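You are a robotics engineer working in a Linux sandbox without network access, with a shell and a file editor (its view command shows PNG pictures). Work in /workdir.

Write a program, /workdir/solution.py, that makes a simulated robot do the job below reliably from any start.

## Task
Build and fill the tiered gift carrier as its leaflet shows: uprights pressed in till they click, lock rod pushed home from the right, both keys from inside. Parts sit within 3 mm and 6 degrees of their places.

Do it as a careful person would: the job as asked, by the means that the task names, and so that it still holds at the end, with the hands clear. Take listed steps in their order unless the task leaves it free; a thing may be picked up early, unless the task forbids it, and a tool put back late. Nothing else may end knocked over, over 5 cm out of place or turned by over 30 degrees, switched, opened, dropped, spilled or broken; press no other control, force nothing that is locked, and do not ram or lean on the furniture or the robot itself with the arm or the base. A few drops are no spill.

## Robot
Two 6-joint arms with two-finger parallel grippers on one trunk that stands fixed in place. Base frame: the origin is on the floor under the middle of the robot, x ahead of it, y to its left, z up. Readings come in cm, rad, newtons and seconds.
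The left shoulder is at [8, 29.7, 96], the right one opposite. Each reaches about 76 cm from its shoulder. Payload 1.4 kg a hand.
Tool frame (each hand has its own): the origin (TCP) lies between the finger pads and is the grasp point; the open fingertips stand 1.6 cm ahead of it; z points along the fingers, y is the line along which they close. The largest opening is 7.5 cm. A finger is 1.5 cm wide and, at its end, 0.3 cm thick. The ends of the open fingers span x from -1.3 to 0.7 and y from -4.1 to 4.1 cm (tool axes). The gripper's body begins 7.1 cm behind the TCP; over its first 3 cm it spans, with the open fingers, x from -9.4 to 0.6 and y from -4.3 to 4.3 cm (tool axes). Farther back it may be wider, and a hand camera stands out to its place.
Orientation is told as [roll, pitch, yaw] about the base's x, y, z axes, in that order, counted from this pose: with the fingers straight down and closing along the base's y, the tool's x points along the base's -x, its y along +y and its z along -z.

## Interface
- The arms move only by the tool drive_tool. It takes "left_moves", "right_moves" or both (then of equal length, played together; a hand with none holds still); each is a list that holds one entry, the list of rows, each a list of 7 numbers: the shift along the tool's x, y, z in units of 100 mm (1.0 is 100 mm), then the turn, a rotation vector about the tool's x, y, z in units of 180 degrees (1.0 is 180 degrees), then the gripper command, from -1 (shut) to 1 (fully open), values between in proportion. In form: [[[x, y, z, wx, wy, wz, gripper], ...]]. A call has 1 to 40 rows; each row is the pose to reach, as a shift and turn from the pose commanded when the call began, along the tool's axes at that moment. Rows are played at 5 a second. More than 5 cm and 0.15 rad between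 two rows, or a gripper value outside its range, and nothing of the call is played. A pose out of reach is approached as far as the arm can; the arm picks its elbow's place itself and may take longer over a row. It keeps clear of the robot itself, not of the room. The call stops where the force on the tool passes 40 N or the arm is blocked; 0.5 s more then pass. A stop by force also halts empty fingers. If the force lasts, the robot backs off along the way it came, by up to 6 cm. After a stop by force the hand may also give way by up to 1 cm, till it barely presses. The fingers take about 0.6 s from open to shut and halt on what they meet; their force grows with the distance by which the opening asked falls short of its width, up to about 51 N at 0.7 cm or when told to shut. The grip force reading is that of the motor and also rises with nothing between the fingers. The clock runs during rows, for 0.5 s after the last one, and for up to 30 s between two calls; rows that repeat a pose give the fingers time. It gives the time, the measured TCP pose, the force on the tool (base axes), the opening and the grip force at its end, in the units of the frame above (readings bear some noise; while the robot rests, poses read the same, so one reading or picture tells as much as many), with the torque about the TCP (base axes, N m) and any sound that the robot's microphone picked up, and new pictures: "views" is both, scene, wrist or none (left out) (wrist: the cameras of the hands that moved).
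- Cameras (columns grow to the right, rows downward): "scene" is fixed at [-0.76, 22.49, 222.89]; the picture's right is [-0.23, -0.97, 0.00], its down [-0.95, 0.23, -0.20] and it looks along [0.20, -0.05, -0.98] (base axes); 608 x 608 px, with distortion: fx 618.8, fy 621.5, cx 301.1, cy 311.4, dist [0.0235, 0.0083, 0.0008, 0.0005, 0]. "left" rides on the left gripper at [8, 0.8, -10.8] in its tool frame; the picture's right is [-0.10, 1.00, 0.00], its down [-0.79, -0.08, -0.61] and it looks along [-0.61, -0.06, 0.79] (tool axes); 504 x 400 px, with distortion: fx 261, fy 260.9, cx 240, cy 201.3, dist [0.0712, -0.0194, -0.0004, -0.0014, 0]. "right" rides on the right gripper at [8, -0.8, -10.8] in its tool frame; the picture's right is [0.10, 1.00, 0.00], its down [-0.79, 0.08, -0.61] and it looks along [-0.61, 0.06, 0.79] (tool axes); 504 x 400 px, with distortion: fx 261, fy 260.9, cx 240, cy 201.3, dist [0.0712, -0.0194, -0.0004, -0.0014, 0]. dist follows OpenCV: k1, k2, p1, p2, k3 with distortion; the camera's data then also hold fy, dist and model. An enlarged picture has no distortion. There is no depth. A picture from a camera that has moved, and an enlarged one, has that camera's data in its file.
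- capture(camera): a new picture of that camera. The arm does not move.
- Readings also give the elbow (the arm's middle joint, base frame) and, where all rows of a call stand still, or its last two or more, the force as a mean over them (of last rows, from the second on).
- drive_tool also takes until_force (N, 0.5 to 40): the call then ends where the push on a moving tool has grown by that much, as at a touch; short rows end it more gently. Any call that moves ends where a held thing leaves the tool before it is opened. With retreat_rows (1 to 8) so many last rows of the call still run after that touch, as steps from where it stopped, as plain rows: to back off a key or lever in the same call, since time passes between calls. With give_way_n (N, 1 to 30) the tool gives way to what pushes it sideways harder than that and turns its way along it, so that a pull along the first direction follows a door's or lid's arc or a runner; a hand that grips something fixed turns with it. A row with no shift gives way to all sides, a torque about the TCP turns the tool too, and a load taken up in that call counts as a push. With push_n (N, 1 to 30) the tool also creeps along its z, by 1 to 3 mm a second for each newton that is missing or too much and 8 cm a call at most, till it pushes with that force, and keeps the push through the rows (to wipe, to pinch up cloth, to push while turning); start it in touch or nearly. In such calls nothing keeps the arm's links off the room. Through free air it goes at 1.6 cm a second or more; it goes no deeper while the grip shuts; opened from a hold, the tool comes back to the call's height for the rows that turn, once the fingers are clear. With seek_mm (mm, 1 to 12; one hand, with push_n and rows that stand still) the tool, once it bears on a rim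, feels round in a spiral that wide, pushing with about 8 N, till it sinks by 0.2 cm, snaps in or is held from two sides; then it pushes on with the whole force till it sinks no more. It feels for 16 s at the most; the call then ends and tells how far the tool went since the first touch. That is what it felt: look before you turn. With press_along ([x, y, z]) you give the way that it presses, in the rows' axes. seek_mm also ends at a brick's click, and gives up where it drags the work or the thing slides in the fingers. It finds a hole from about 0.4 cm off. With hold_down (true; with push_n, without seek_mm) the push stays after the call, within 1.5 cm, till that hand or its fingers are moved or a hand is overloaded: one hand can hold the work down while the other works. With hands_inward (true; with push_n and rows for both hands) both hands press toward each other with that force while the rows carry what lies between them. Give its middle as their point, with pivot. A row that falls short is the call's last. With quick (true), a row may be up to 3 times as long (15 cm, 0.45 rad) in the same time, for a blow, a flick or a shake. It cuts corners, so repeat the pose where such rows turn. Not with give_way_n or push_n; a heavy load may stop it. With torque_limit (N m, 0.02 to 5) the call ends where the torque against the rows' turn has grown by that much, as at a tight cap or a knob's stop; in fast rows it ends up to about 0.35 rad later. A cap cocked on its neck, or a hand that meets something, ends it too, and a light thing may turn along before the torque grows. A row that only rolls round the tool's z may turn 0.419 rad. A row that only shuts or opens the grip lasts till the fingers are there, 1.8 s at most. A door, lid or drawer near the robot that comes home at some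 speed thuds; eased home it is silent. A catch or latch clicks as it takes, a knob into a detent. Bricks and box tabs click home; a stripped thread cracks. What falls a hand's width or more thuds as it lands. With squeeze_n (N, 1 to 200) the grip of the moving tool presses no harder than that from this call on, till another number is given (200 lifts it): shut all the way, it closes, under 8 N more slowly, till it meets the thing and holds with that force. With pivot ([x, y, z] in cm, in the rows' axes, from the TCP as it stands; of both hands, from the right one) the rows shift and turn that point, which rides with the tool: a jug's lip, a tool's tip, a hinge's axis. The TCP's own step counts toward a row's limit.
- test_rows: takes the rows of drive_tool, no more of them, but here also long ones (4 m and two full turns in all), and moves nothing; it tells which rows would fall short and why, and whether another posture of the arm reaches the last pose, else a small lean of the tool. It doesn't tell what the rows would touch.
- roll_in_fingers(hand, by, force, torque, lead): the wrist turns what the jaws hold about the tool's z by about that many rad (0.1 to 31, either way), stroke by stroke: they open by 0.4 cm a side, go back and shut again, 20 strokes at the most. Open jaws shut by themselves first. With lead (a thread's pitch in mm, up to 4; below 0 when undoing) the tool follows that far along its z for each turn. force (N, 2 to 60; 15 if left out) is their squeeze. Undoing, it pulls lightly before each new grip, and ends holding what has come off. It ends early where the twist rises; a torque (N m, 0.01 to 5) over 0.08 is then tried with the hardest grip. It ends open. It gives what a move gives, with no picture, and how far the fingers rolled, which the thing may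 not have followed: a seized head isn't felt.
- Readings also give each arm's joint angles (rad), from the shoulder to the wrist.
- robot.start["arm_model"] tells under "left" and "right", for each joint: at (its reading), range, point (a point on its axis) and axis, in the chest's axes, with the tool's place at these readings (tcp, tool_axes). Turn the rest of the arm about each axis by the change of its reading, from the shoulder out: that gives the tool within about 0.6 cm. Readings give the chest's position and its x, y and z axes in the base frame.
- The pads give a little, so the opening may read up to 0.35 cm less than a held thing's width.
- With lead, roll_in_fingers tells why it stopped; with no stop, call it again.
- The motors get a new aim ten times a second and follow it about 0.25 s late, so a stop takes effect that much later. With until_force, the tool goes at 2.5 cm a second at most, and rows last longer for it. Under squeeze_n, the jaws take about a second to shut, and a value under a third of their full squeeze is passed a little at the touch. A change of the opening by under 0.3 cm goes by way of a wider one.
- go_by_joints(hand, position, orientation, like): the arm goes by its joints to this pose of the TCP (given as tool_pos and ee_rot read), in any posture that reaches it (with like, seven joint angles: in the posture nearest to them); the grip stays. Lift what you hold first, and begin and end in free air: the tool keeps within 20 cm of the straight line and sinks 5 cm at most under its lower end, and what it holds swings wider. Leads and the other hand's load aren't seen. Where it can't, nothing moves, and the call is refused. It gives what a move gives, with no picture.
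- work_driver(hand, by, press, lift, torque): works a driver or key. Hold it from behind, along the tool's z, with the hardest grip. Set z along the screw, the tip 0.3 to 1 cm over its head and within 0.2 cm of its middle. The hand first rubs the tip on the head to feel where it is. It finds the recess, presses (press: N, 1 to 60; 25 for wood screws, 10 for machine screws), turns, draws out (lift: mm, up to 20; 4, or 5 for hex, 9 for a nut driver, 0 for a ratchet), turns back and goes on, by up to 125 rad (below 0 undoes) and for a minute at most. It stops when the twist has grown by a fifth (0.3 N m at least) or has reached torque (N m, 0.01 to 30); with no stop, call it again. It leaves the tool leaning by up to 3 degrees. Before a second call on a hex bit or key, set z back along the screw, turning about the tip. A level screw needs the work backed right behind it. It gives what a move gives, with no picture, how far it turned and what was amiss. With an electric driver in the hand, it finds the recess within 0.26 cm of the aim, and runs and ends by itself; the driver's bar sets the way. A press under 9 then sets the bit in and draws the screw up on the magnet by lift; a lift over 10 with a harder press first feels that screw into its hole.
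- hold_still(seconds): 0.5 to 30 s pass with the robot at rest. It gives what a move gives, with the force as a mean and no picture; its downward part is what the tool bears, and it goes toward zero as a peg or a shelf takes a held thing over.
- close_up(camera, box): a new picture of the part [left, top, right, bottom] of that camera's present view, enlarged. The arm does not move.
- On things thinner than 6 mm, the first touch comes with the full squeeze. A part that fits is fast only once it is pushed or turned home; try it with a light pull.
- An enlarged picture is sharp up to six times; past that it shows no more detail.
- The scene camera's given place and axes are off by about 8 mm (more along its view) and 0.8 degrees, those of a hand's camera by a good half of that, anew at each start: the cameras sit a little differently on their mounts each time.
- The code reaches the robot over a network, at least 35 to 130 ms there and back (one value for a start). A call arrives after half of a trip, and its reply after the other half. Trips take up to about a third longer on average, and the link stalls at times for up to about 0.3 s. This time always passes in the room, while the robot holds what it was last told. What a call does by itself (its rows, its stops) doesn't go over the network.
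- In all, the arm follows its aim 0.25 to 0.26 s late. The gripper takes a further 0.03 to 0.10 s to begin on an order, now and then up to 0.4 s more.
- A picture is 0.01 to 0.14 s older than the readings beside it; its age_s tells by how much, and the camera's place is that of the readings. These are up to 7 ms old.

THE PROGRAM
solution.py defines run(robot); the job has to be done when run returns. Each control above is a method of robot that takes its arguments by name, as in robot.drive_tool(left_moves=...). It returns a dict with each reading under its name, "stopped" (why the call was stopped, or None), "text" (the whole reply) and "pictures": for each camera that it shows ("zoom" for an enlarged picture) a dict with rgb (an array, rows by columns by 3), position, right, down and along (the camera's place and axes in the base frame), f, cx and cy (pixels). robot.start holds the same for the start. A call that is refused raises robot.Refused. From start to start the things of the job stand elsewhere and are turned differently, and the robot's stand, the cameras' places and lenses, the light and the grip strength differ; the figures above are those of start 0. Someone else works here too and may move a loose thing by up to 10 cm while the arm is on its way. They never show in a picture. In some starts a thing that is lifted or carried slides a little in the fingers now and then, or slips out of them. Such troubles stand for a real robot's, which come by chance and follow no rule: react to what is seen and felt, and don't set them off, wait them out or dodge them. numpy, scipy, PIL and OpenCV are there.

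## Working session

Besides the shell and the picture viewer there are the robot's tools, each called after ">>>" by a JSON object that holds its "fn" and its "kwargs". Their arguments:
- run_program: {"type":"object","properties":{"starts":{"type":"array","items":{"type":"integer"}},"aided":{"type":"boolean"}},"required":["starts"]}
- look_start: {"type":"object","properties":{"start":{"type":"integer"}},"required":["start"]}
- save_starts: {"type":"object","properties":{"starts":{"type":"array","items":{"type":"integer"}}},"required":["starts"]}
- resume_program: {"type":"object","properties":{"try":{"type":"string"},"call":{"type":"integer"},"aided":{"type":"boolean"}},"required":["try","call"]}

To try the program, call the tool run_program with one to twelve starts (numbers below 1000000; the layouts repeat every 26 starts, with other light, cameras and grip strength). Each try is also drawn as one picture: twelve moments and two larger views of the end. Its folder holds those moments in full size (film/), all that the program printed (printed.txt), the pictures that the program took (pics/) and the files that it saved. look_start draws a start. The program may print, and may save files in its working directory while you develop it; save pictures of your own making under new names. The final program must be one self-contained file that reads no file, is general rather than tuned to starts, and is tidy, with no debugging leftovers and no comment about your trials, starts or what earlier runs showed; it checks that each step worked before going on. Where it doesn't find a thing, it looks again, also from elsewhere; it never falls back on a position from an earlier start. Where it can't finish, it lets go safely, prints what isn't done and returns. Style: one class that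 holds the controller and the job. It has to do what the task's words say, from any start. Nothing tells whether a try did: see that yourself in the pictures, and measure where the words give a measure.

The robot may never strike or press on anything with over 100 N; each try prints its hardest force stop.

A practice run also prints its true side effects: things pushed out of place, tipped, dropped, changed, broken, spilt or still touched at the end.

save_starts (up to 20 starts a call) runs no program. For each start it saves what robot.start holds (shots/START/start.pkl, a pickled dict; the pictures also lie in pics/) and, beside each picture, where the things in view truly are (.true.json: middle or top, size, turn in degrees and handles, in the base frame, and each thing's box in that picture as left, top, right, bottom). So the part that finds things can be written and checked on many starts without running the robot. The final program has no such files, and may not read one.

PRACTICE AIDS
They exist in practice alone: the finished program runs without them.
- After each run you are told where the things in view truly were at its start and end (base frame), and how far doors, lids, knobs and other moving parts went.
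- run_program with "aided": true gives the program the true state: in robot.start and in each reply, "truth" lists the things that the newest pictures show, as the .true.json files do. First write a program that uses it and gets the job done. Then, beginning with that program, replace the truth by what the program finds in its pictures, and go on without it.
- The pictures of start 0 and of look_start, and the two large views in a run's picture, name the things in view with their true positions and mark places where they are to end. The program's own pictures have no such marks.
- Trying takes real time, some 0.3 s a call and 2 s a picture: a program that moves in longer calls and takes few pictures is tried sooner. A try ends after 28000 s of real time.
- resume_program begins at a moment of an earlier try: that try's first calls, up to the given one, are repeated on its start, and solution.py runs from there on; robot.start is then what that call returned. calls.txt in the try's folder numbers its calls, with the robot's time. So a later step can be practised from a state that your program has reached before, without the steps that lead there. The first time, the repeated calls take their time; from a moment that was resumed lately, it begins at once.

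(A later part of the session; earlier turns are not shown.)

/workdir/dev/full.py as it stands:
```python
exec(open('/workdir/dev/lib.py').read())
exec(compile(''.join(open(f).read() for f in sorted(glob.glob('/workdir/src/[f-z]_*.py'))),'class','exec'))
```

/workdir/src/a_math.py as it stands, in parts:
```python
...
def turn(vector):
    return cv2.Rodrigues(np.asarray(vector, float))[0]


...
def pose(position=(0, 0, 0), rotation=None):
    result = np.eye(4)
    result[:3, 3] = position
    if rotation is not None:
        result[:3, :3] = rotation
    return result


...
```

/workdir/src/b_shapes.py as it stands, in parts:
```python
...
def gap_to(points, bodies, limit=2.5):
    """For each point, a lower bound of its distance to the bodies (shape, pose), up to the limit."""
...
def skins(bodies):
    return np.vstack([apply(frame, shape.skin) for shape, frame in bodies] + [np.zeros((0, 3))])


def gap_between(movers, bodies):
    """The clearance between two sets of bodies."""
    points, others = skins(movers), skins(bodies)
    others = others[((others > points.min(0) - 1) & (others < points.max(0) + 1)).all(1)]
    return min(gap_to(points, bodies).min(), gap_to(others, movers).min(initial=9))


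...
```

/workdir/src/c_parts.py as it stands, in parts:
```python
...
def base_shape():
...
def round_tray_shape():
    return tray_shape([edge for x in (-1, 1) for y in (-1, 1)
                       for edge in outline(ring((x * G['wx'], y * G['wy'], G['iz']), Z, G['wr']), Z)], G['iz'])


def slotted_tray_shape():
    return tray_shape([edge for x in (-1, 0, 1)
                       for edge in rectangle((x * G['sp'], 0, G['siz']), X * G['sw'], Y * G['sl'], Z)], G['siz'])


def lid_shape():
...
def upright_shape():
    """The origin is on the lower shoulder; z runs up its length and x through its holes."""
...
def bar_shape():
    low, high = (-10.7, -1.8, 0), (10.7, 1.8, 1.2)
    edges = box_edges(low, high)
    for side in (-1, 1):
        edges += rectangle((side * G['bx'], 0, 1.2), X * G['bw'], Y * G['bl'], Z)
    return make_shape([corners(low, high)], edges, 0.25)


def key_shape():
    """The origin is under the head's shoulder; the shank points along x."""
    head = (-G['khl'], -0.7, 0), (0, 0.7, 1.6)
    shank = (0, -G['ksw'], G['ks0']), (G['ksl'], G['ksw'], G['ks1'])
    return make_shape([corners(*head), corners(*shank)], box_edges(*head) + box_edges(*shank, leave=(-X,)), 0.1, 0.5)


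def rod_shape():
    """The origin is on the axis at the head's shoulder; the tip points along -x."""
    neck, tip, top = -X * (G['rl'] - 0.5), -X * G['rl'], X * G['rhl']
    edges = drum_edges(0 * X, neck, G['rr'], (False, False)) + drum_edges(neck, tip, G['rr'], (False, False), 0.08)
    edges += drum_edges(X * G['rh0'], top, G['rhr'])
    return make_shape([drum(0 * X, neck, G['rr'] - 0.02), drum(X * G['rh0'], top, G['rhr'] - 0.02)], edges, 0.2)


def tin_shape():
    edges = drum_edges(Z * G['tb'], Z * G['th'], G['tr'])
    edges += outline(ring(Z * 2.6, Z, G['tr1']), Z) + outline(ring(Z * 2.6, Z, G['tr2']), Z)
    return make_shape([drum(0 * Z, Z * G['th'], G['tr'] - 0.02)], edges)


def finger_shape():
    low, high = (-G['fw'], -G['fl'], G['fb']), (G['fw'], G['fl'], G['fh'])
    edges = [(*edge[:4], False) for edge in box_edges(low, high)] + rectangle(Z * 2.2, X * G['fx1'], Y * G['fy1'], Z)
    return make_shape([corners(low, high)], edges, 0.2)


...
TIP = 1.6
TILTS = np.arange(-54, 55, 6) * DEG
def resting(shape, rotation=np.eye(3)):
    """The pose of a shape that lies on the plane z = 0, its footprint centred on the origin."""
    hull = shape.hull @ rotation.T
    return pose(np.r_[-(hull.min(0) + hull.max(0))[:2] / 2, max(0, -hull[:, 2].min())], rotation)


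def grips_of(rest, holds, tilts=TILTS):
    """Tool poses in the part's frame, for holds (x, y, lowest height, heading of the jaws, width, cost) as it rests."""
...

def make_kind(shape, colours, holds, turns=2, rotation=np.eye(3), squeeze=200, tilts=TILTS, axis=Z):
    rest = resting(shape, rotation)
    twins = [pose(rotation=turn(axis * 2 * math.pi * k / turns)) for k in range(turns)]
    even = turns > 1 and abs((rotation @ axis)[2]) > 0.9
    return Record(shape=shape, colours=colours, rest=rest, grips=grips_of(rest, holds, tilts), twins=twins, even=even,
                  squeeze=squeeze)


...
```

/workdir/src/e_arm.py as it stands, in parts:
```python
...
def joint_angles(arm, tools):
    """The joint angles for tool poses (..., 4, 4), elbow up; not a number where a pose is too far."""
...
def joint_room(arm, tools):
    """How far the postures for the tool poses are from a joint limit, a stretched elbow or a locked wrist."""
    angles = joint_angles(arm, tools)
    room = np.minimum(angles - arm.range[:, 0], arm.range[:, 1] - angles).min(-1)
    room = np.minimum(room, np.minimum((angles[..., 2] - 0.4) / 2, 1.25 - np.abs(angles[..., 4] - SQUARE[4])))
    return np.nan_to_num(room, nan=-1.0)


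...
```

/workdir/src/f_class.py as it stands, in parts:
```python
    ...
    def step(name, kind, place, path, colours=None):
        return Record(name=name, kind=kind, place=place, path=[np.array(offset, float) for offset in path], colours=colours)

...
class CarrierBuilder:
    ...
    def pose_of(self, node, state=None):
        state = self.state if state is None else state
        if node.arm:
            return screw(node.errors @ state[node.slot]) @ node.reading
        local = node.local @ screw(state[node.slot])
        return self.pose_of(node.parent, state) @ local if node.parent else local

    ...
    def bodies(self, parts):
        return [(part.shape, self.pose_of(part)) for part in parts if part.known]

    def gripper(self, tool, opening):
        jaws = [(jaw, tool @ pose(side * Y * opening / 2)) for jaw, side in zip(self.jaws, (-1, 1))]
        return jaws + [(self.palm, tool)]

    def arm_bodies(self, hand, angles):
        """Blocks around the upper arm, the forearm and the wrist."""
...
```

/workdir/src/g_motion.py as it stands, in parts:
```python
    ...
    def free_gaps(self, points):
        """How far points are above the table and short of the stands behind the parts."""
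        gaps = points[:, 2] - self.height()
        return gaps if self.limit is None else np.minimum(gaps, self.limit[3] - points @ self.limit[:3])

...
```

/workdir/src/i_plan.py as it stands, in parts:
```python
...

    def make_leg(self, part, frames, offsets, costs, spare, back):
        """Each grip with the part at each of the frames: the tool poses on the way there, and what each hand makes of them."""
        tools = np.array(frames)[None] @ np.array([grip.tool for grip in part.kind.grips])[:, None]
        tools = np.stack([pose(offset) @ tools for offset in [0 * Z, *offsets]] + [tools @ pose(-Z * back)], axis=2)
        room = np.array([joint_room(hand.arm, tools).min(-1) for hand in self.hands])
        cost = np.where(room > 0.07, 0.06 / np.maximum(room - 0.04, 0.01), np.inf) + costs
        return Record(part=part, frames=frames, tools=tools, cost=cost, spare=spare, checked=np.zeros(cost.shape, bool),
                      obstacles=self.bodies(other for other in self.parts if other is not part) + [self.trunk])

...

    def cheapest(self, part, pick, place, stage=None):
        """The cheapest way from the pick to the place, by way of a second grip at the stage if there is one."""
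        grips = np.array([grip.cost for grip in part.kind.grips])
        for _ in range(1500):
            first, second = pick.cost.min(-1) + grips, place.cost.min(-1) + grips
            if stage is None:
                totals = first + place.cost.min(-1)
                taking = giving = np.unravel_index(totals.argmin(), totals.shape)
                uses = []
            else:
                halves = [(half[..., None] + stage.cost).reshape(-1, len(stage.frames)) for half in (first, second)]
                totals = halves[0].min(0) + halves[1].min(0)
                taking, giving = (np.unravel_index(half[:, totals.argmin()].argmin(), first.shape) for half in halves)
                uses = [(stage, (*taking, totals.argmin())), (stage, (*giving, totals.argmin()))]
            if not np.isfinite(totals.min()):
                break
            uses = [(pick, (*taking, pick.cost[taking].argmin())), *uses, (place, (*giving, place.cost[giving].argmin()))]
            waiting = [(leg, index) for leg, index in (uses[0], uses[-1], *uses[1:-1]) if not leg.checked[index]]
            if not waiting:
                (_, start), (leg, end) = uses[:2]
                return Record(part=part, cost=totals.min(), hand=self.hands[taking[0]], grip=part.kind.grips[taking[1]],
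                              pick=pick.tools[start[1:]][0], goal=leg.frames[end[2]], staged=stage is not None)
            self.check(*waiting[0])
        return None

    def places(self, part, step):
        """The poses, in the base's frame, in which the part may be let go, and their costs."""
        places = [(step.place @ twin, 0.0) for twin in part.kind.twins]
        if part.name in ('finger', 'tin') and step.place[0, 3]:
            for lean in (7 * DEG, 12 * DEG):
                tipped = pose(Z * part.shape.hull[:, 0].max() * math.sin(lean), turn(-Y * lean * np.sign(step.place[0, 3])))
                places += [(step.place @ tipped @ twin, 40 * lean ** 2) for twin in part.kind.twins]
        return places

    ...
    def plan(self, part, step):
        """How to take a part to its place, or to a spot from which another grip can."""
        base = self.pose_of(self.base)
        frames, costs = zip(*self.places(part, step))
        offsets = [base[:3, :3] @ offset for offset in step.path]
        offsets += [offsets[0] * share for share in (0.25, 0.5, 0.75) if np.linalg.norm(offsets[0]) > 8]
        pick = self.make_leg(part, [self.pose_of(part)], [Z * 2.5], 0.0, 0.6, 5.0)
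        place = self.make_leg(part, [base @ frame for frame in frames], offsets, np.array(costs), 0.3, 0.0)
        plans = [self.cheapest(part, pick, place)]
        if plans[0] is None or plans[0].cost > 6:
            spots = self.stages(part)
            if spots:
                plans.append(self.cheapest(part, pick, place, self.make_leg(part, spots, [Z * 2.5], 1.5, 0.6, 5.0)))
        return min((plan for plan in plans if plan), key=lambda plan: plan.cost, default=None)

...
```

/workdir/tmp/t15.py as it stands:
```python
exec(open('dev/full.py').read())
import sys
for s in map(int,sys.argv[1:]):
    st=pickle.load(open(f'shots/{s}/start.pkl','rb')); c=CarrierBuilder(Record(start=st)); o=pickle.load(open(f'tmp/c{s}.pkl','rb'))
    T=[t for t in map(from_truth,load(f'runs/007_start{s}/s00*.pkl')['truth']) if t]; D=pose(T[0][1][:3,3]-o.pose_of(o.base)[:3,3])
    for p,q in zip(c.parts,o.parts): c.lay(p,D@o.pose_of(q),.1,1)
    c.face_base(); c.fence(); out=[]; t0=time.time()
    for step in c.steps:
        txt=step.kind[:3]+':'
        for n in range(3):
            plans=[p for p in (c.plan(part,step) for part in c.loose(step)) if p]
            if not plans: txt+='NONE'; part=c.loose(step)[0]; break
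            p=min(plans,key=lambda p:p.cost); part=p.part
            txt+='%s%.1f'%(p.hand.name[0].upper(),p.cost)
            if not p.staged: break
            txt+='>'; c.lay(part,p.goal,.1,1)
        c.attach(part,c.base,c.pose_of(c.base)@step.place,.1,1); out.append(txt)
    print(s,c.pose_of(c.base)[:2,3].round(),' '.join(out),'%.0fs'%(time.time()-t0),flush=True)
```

```bash
cd /workdir; python - <<'E'
p='/workdir/src/c_parts.py'; s=open(p).read()
s=s[:s.index('def make_kind')]+'''def leaned(tools, widths, lean):
    """Tool poses (..., 4, 4) tipped so that one jaw is lower, and raised so that it comes no lower than before."""
    axes = np.cross(Z, tools[..., :3, 1])
    swing = Rotation.from_rotvec(lean * axes.reshape(-1, 3)).as_matrix().reshape(*axes.shape, 3)
    pivots = tools[..., :3, 3] + (TIP - 0.5) * tools[..., :3, 2]
    result = tools.copy()
    result[..., :3, :3] = swing @ tools[..., :3, :3]
    result[..., :3, 3] = pivots - (TIP - 0.5) * result[..., :3, 2]
    result[..., 2, 3] += (widths / 2 + 0.3) * abs(math.sin(lean)) - 0.5 * (1 - math.cos(lean))
    return result


def make_kind(shape, colours, holds, turns=2, rotation=np.eye(3), squeeze=200, tilts=TILTS, axis=Z, leans=()):
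    rest = resting(shape, rotation)
    twins = [pose(rotation=turn(axis * 2 * math.pi * k / turns)) for k in range(turns)]
    even = turns > 1 and abs((rotation @ axis)[2]) > 0.9
    return Record(shape=shape, colours=colours, rest=rest, grips=grips_of(rest, holds, tilts), twins=twins, even=even,
                  squeeze=squeeze, leans=np.r_[0, leans, np.negative(leans)] * DEG)


def all_kinds():
    along, across = 0.0, math.pi / 2
    walls = [(x, -5.775, 2.7, across, 0.45, 0.02 * x * x) for x in (-4, -2, 0, 2, 4)]
    walls += [(7.775, y, 2.7, along, 0.45, 1.0) for y in (-3.9, 3.9)]
    return dict(
        base=make_kind(base_shape(), ['wood'], []),
        round=make_kind(round_tray_shape(), ['red', 'gold'], walls),
        slotted=make_kind(slotted_tray_shape(), ['red', 'gold'], walls),
        lid=make_kind(lid_shape(), ['red', 'gold'], [(0, 0, 1.6, across, 2.36, 0), (0, 0, 1.6, along, 2.78, 0)]),
        bar=make_kind(bar_shape(), ['wood'], [(x, 0, 0.12, across, 3.6, 0.015 * x * x) for x in (0, 3, 6, 8, 9.5)]
                      + [(10.03, 0, 0.2, along, 1.33, 2.0)], leans=(5, 10, 15)),
        upright=make_kind(upright_shape(), ['wood'], [(x, 0, 0.12, across, 3.6, 0.02 * (x + 1.5) ** 2) for x in (-4, -1.5, 1, 3.5)],
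                          rotation=turn(Y * math.pi / 2), tilts=np.r_[-48:-20:3, 21:49:3] * DEG),
        rod=make_kind(rod_shape(), ['gold', 'wood'], [(9.75, 0, 0.12, across, 1.45, 0), (7.0, 0, 0.1, across, 0.58, 1.0)], 24,
                      turn(-Y * 1.35 * DEG), axis=X, leans=(7, 14, 21, 28)),
        finger=make_kind(finger_shape(), None, [(0, y, 1.1, along, 2.97, 0.05 * y * y) for y in (0, 2)], squeeze=25),
        tin=make_kind(tin_shape(), None, [(0, 0, floor, along, 4.18, cost) for floor, cost in ((1.2, 0), (1.6, 0.4))], 24, squeeze=25),
        key=make_kind(key_shape(), ['gold'], [(-1.05, 0, 0.4, across, 1.4, 0), (-1.04, 0, 0.8, along, 1.16, 0.5)], 1, squeeze=25))
'''
open(p,'w').write(s)
p='/workdir/src/i_plan.py'; s=open(p).read()
a=s.index('    def make_leg'); b=s.index('    def cheapest')
s=s[:a]+'''    def make_leg(self, part, grips, frames, offsets, costs, spare, back, leans=(0,)):
        """Each grip with the part at each of the frames: the tool poses on the way there, and what each hand makes of them."""
        tools = np.array(frames)[None] @ np.array([grip.tool for grip in grips])[:, None]
        widths = np.array([[grip.width] for grip in grips])
        costs = np.hstack([costs + np.zeros(tools.shape[:2]) + ((widths + 1.5) * lean) ** 2 * 6 for lean in leans])
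        tools = np.hstack([leaned(tools, widths, lean) for lean in leans])
        tools = np.stack([pose(offset) @ tools for offset in [0 * Z, *offsets]] + [tools @ pose(-Z * back)], axis=2)
        room = np.array([joint_room(hand.arm, tools).min(-1) for hand in self.hands])
        cost = np.where((room > 0.07) & (costs < 7), 0.06 / np.maximum(room - 0.04, 0.01), np.inf) + costs
        return Record(part=part, grips=grips, frames=list(frames) * len(leans), tools=tools, cost=cost, spare=spare,
                      checked=np.zeros(cost.shape, bool),
                      obstacles=self.bodies(other for other in self.parts if other is not part) + [self.trunk])

    def check(self, leg, index):
        """Add what the clearances of one way to hold the part cost."""
        hand, grip, least = self.hands[index[0]], leg.grips[index[1]], 9.0
        tools, own = leg.tools[index[1:]], [(leg.part.shape, leg.frames[index[2]])]
        for number, tool in enumerate(tools):
            movers = self.gripper(tool, grip.width + 2 * leg.spare)
            least = min(least, gap_between(movers, leg.obstacles), gap_between(movers, own) + 0.3 if number == 0 else 9)
            if least < 0.15:
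                break
            body, arm = skins(movers), skins(self.arm_bodies(hand, joint_angles(hand.arm, tool))[1:])
            body = body[np.linalg.norm(body - tool[:3, 3], axis=1) > 4.5]
            least = min(least, self.free_gaps(body).min() - 0.3, gap_to(arm, leg.obstacles[:-1]).min() - 0.5)
        leg.checked[index] = True
        leg.cost[index] += 2.0 * max(0.0, 0.7 - least) ** 2 / least if least >= 0.15 else np.inf

'''+s[b:]
s=s.replace("pick = self.make_leg(part, [self.pose_of(part)], [Z * 2.5], 0.0, 0.6, 5.0)","""kind, lying = part.kind, [self.pose_of(part) @ twin for twin in part.kind.twins[:None if part.kind.even else 1]]
        pick = self.make_leg(part, kind.grips, lying, [Z * 2.5], 0.0, 0.5, 5.0, kind.leans)""")
s=s.replace("self.make_leg(part, [base @ frame for","self.make_leg(part, kind.grips, [base @ frame for")
s=s.replace("self.make_leg(part, spots, [Z * 2.5], 1.5, 0.6, 5.0)","self.make_leg(part, kind.grips, spots, [Z * 2.5], 1.5, 0.5, 5.0)")
s=s.replace("""        if part.name in ('finger', 'tin') and""","""        if part.name == 'key':
            places = [(step.place @ pose(-X * short), short ** 2) for short in (0.9, 1.3)]
        if part.name in ('finger', 'tin') and""")
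s=s.replace("""        offsets = [base[:3, :3] @ offset for offset in step.path]
""","""        offsets = [base[:3, :3] @ (offset + step.place[:3, 3] - frames[0][:3, 3]) for offset in step.path]
""")
s=s.replace("staged=stage is not None)","staged=stage is not None, uses=uses)")
open(p,'w').write(s)
p='/workdir/tmp/t15.py'; s=open(p).read()
s=s.replace("txt+='%s%.1f'%(p.hand.name[0].upper(),p.cost)","""txt+='%s%.1f'%(p.hand.name[0].upper(),p.cost)
            if step.kind in('rod','bar','key'): txt+='[w%.1f l%.0f]'%(p.grip.width,abs(math.asin(p.pick[2,1])/DEG))""")
open(p,'w').write(s)
E
(python tmp/t15.py 0 1 2 3 5 6 > tmp/o1.txt 2>&1 &); python tmp/t15.py 7 8 9 10 11 12 > tmp/o2.txt 2>&1; sleep 15; cat tmp/o1.txt tmp/o2.txt
```

```text
0 [39. 12.] upr:R3.6>R0.4 upr:R4.0>R0.5 rou:L0.7 tin:L1.2 tin:L1.2 tin:L1.2 tin:L1.3 slo:R0.3 fin:L2.4 fin:R2.7 fin:R1.3 lid:L0.2 rod:R0.7[w1.4 l0] bar:L0.4[w3.6 l0] key:L1.8[w1.4 l0] key:R3.3[w1.2 l0] 20s
1 [ 45. -11.] upr:R0.7 upr:R0.5 rou:R0.5 tin:L1.7 tin:R0.8 tin:L1.4 tin:L1.4 slo:R0.4 fin:R2.2 fin:R2.3 fin:R1.0 lid:L0.6 rod:R4.8[w1.4 l7]>R0.5[w1.4 l0] bar:R2.0[w3.6 l5] key:R1.5[w1.4 l0] key:R2.8[w1.2 l0] 10s
2 [39. 14.] upr:L0.9 upr:R3.7>R0.5 rou:L0.7 tin:L1.2 tin:L1.2 tin:L1.2 tin:L1.1 slo:R0.4 fin:R2.6 fin:R5.0 fin:L1.1 lid:L0.2 rod:R0.8[w1.4 l0] bar:L0.5[w3.6 l0] key:L1.9[w1.4 l0] key:R3.6[w1.2 l0] 19s
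3 [46.  7.] upr:L0.8 upr:R5.3 rou:L0.6 tin:L0.8 tin:L0.7 tin:L1.2 tin:L1.3 slo:R0.4 fin:R2.3 fin:R2.5 fin:R1.1 lid:L0.3 rod:R4.0[w1.4 l14] bar:L1.1[w3.6 l0] key:L1.6[w1.4 l0] key:R1.6[w1.4 l0] 8s
5 [40.  4.] upr:L0.7 upr:R0.4 rou:L0.3 tin:L0.6 tin:L0.8 tin:L1.1 tin:L1.2 slo:R0.3 fin:R2.3 fin:R4.2 fin:R1.0 lid:L0.3 rod:R1.7[w1.4 l7] bar:L0.4[w3.6 l0] key:R4.6[w1.4 l0]>L1.4[w1.4 l0] key:R1.5[w1.4 l0] 12s
6 [48. -5.] upr:R0.7 upr:R0.4 rou:L0.6 tin:R0.7 tin:L0.8 tin:L1.3 tin:L1.3 slo:R0.4 fin:R2.2 fin:R2.3 fin:R1.0 lid:L0.5 rod:R4.3[w1.4 l14] bar:L3.7[w3.6 l5] key:R1.6[w1.4 l0] key:R1.7[w1.4 l0] 7s
7 [46. -1.] upr:L0.8 upr:R0.8 rou:L0.4 tin:L0.8 tin:L0.7 tin:L1.3 tin:L1.2 slo:R0.4 fin:R2.3 fin:R2.4 fin:R1.1 lid:L0.4 rod:R1.2[w1.4 l0] bar:L1.3[w3.6 l0] key:R2.9[w1.4 l0] key:R1.5[w1.4 l0] 10s
8 [45.  5.] upr:L0.9 upr:R1.7 rou:L0.4 tin:L0.7 tin:L0.7 tin:L1.2 tin:L1.3 slo:R0.3 fin:R2.3 fin:R2.4 fin:R1.1 lid:L0.3 rod:R4.9[w1.4 l14] bar:L2.0[w3.6 l5] key:R3.7[w1.2 l0] key:R1.5[w1.4 l0] 8s
9 [43. -4.] upr:R0.9 upr:R0.4 rou:L0.3 tin:L0.7 tin:L0.8 tin:L1.2 tin:L1.3 slo:R0.4 fin:R2.3 fin:R2.3 fin:R1.0 lid:L0.4 rod:R4.1[w1.4 l14] bar:L0.5[w3.6 l0] key:R1.5[w1.4 l0] key:R3.1[w1.2 l0] 9s
10 [40. -3.] upr:R0.7 upr:R0.4 rou:L0.3 tin:L0.6 tin:L0.8 tin:L1.2 tin:L1.2 slo:R0.4 fin:R2.3 fin:R2.3 fin:R1.0 lid:L0.3 rod:R1.6[w1.4 l7] bar:R0.6[w3.6 l0] key:R2.9[w1.2 l0] key:R1.6[w1.4 l0] 11s
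11 [39. -5.] upr:L0.6 upr:R0.5 rou:L0.3 tin:L0.6 tin:L0.7 tin:L4.4>R4.3>R4.3> tin:L1.2 slo:R0.4 fin:R2.3 fin:R2.9 fin:R0.9 lid:L0.4 rod:R1.6[w1.4 l7] bar:L0.5[w3.6 l0] key:R2.9[w1.2 l0] key:R1.4[w1.4 l0] 22s
12 [43.  9.] upr:R1.5 upr:R0.7 rou:L0.4 tin:L0.6 tin:L0.7 tin:L1.2 tin:L1.2 slo:R0.4 fin:R2.3 fin:R2.3 fin:R1.1 lid:L0.3 rod:R1.9[w1.4 l7] bar:L0.7[w3.6 l0] key:R4.5[w1.2 l0] key:R1.8[w1.4 l0] 11s
```

```bash
cd /workdir; wc -l src/*.py dev/*.py; cat src/a_math.py src/b_shapes.py
```

```text
   92 src/a_math.py
  117 src/b_shapes.py
  205 src/c_parts.py
  205 src/d_fit.py
   75 src/e_arm.py
   81 src/e_find.py
  153 src/f_class.py
  108 src/g_motion.py
   96 src/h_vision.py
  110 src/i_plan.py
   36 dev/base0.py
    2 dev/full.py
   22 dev/kin0.py
   33 dev/lib.py
   12 dev/mont.py
    8 dev/rect.py
 1355 total
import math
from types import SimpleNamespace as Record

import cv2
import numpy as np
from scipy.spatial import ConvexHull
from scipy.spatial.transform import Rotation

X, Y, Z = np.eye(3)
DEG = math.pi / 180
DOWN = np.diag([-1.0, 1.0, -1.0])


# ---------------------------------------------------------------- poses (4 x 4, cm)

def turn(vector):
    return cv2.Rodrigues(np.asarray(vector, float))[0]


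def turn_of(matrix):
    return Rotation.from_matrix(matrix[:3, :3]).as_rotvec()


def pose(position=(0, 0, 0), rotation=None):
    result = np.eye(4)
    result[:3, 3] = position
    if rotation is not None:
        result[:3, :3] = rotation
    return result


def flat(x, y, z, yaw=0.0):
    return pose((x, y, z), turn(Z * yaw))


def yaw_of(frame):
    return math.atan2(frame[1, 0], frame[0, 0])


def inverse(frame):
    return pose(-frame[:3, :3].T @ frame[:3, 3], frame[:3, :3].T)


def apply(frame, points):
    return np.asarray(points, float) @ frame[:3, :3].T + frame[:3, 3]


def shifted(frame, shift):
    return pose(frame[:3, 3] + shift, frame[:3, :3])


def blend(first, second, share):
    swing = turn(share * turn_of(second[:3, :3] @ first[:3, :3].T))
    return pose(first[:3, 3] + share * (second[:3, 3] - first[:3, 3]), swing @ first[:3, :3])


def apart(first, second):
    """Distance and angle between two poses."""
    return (np.linalg.norm(first[:3, 3] - second[:3, 3]),
            np.linalg.norm(turn_of(first[:3, :3].T @ second[:3, :3])))


def screw(twist):
    """The rigid motion of a twist (velocity at the origin, then turn)."""
    shift, spin = twist[:3], twist[3:]
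    once = np.cross(spin, shift)
    return pose(shift + once / 2 + np.cross(spin, once) / 6, turn(spin))


def twist_of(motion):
    spin = turn_of(motion)
    once = np.cross(spin, motion[:3, 3])
    return np.r_[motion[:3, 3] - once / 2 + np.cross(spin, once) / 12, spin]


def carried(frame):
    """The matrix that takes twists in a frame's own axes into the outer ones."""
    axes = frame[:3, :3]
    return np.block([[axes, np.cross(frame[:3, 3], axes.T).T], [np.zeros((3, 3)), axes]])


def freedom(frame, shifts, turns):
    """Twists (columns) of one standard deviation along and about the axes of a frame."""
    axes, pivot = frame[:3, :3].T, frame[:3, 3]
    columns = [np.r_[axis * size, 0, 0, 0] for axis, size in zip(axes, np.broadcast_to(shifts, 3)) if size]
    columns += [np.r_[np.cross(pivot, axis), axis] * size * DEG
                for axis, size in zip(axes, np.broadcast_to(turns, 3)) if size]
    return np.array(columns).T


def unit(vector):
    return np.asarray(vector, float) / np.linalg.norm(vector)


# ---------------------------------------------------------------- shapes: convex solids and the edges that a camera sees

def corners(low, high):
    return np.array([(x, y, z) for x in (low[0], high[0]) for y in (low[1], high[1]) for z in (low[2], high[2])], float)


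def planes_of(points):
    """The faces of the convex hull as rows (normal, offset), negative inside."""
    return np.unique(np.round(ConvexHull(points).equations, 5), axis=0)


def box_edges(low, high, leave=()):
    """Edges of a box as (start, end, normal, normal, sharp), without those of the faces to leave."""
    edges = []
    for along in range(3):
        u, v = (along + 1) % 3, (along + 2) % 3
        for side_u in (-1, 1):
            for side_v in (-1, 1):
                first, second = side_u * np.eye(3)[u], side_v * np.eye(3)[v]
                if any(first @ face > 0.5 or second @ face > 0.5 for face in leave):
                    continue
                start = np.where(first + second > 0, high, low).astype(float)
                end = start.copy()
                end[along] = high[along]
                edges.append((start, end, first, second, True))
    return edges


def outline(points, normal):
    """A closed line on a face."""
    return [(a, b, normal, normal, True) for a, b in zip(points, np.roll(points, -1, axis=0))]


def rectangle(centre, u, v, normal):
    centre = np.asarray(centre, float)
    return outline(np.array([centre - u - v, centre + u - v, centre + u + v, centre - u + v]), normal)


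def ring(centre, axis, radius, sides=32):
    u = unit(np.cross(axis, Y))
    angles = np.arange(sides)[:, None] * 2 * math.pi / sides
    return np.asarray(centre, float) + radius * (np.cos(angles) * u + np.sin(angles) * np.cross(axis, u))


def drum_edges(start, end, radius, rims=(True, True), end_radius=None):
    """Rims of a cylinder or cone, and its side lines, which show only where they bound it."""
    start, end = np.asarray(start, float), np.asarray(end, float)
    axis = unit(end - start)
    rays = ring((0, 0, 0), axis, 1.0)
    rings = start + radius * rays, end + (end_radius or radius) * rays
    sides = rays + np.roll(rays, -1, axis=0)
    sides /= np.linalg.norm(sides, axis=1)[:, None]
    edges = [(a, b, n, m, False) for a, b, n, m in zip(*rings, sides, np.roll(sides, 1, axis=0))]
    for points, face, wanted in zip(rings, (-axis, axis), rims):
        if wanted:
            edges += [(a, b, face, n, True) for a, b, n in zip(points, np.roll(points, -1, axis=0), sides)]
    return edges


def drum(start, end, radius):
    axis = unit(np.subtract(end, start))
    return np.vstack([ring(start, axis, radius, 10), ring(end, axis, radius, 10)])


def skin_of(solid, spacing):
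    """Points spread over the surface of a convex solid."""
    points = []
    for a, b, c in solid[ConvexHull(solid).simplices]:
        count = math.ceil(3 * max(np.linalg.norm(side) for side in (a - b, b - c, c - a)) / spacing)
        u, v = (grid.ravel() for grid in np.meshgrid(*[np.linspace(0, 1, count + 1)] * 2))
        points.append((a + u[:, None] * (b - a) + v[:, None] * (c - a))[u + v <= 1.001])
    points = np.vstack(points)
    points = points[np.argsort(-np.linalg.norm(points - solid.mean(0), axis=1))]
    return points[np.unique(np.round(points / spacing), axis=0, return_index=True)[1]]


def gap_to(points, bodies, limit=2.5):
    """For each point, a lower bound of its distance to the bodies (shape, pose), up to the limit."""
    gaps = np.full(len(points), limit)
    for shape, frame in bodies:
        offsets = points - apply(frame, shape.middle)
        near = np.flatnonzero(np.einsum('ij,ij->i', offsets, offsets) < (shape.radius + limit) ** 2)
        if len(near):
            local = apply(inverse(frame), points[near]).T
            for planes in shape.solids:
                gaps[near] = np.minimum(gaps[near], (planes[:, :3] @ local + planes[:, 3:]).max(0))
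    return gaps


def skins(bodies):
    return np.vstack([apply(frame, shape.skin) for shape, frame in bodies] + [np.zeros((0, 3))])


def gap_between(movers, bodies):
    """The clearance between two sets of bodies."""
    points, others = skins(movers), skins(bodies)
    others = others[((others > points.min(0) - 1) & (others < points.max(0) + 1)).all(1)]
    return min(gap_to(points, bodies).min(), gap_to(others, movers).min(initial=9))


def make_shape(solids, edges, spacing=0.35, grain=1.0):
    """Solids (corner lists) hide things and are kept clear of; edges are cut into sample points."""
    rows = []
    for start, end, first, second, sharp in edges:
        length = np.linalg.norm(end - start)
        count = max(1, round(length / spacing + 0.013))
        step = (end - start) / count
        rows += [np.r_[start + step * (k + 0.5), step, first, second, sharp] for k in range(count)]
    rows = np.array(rows).reshape(-1, 13)
    hull = np.vstack(solids)
    middle = (hull.min(0) + hull.max(0)) / 2
    return Record(solids=[planes_of(solid) for solid in solids], pieces=solids, hull=hull, middle=middle,
                  skin=np.vstack([skin_of(solid, grain) for solid in solids]) if grain else hull,
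                  radius=np.linalg.norm(hull - middle, axis=1).max(), points=rows[:, :3], steps=rows[:, 3:6],
                  normals=(rows[:, 6:9], rows[:, 9:12]), sharp=rows[:, 12] > 0)
```

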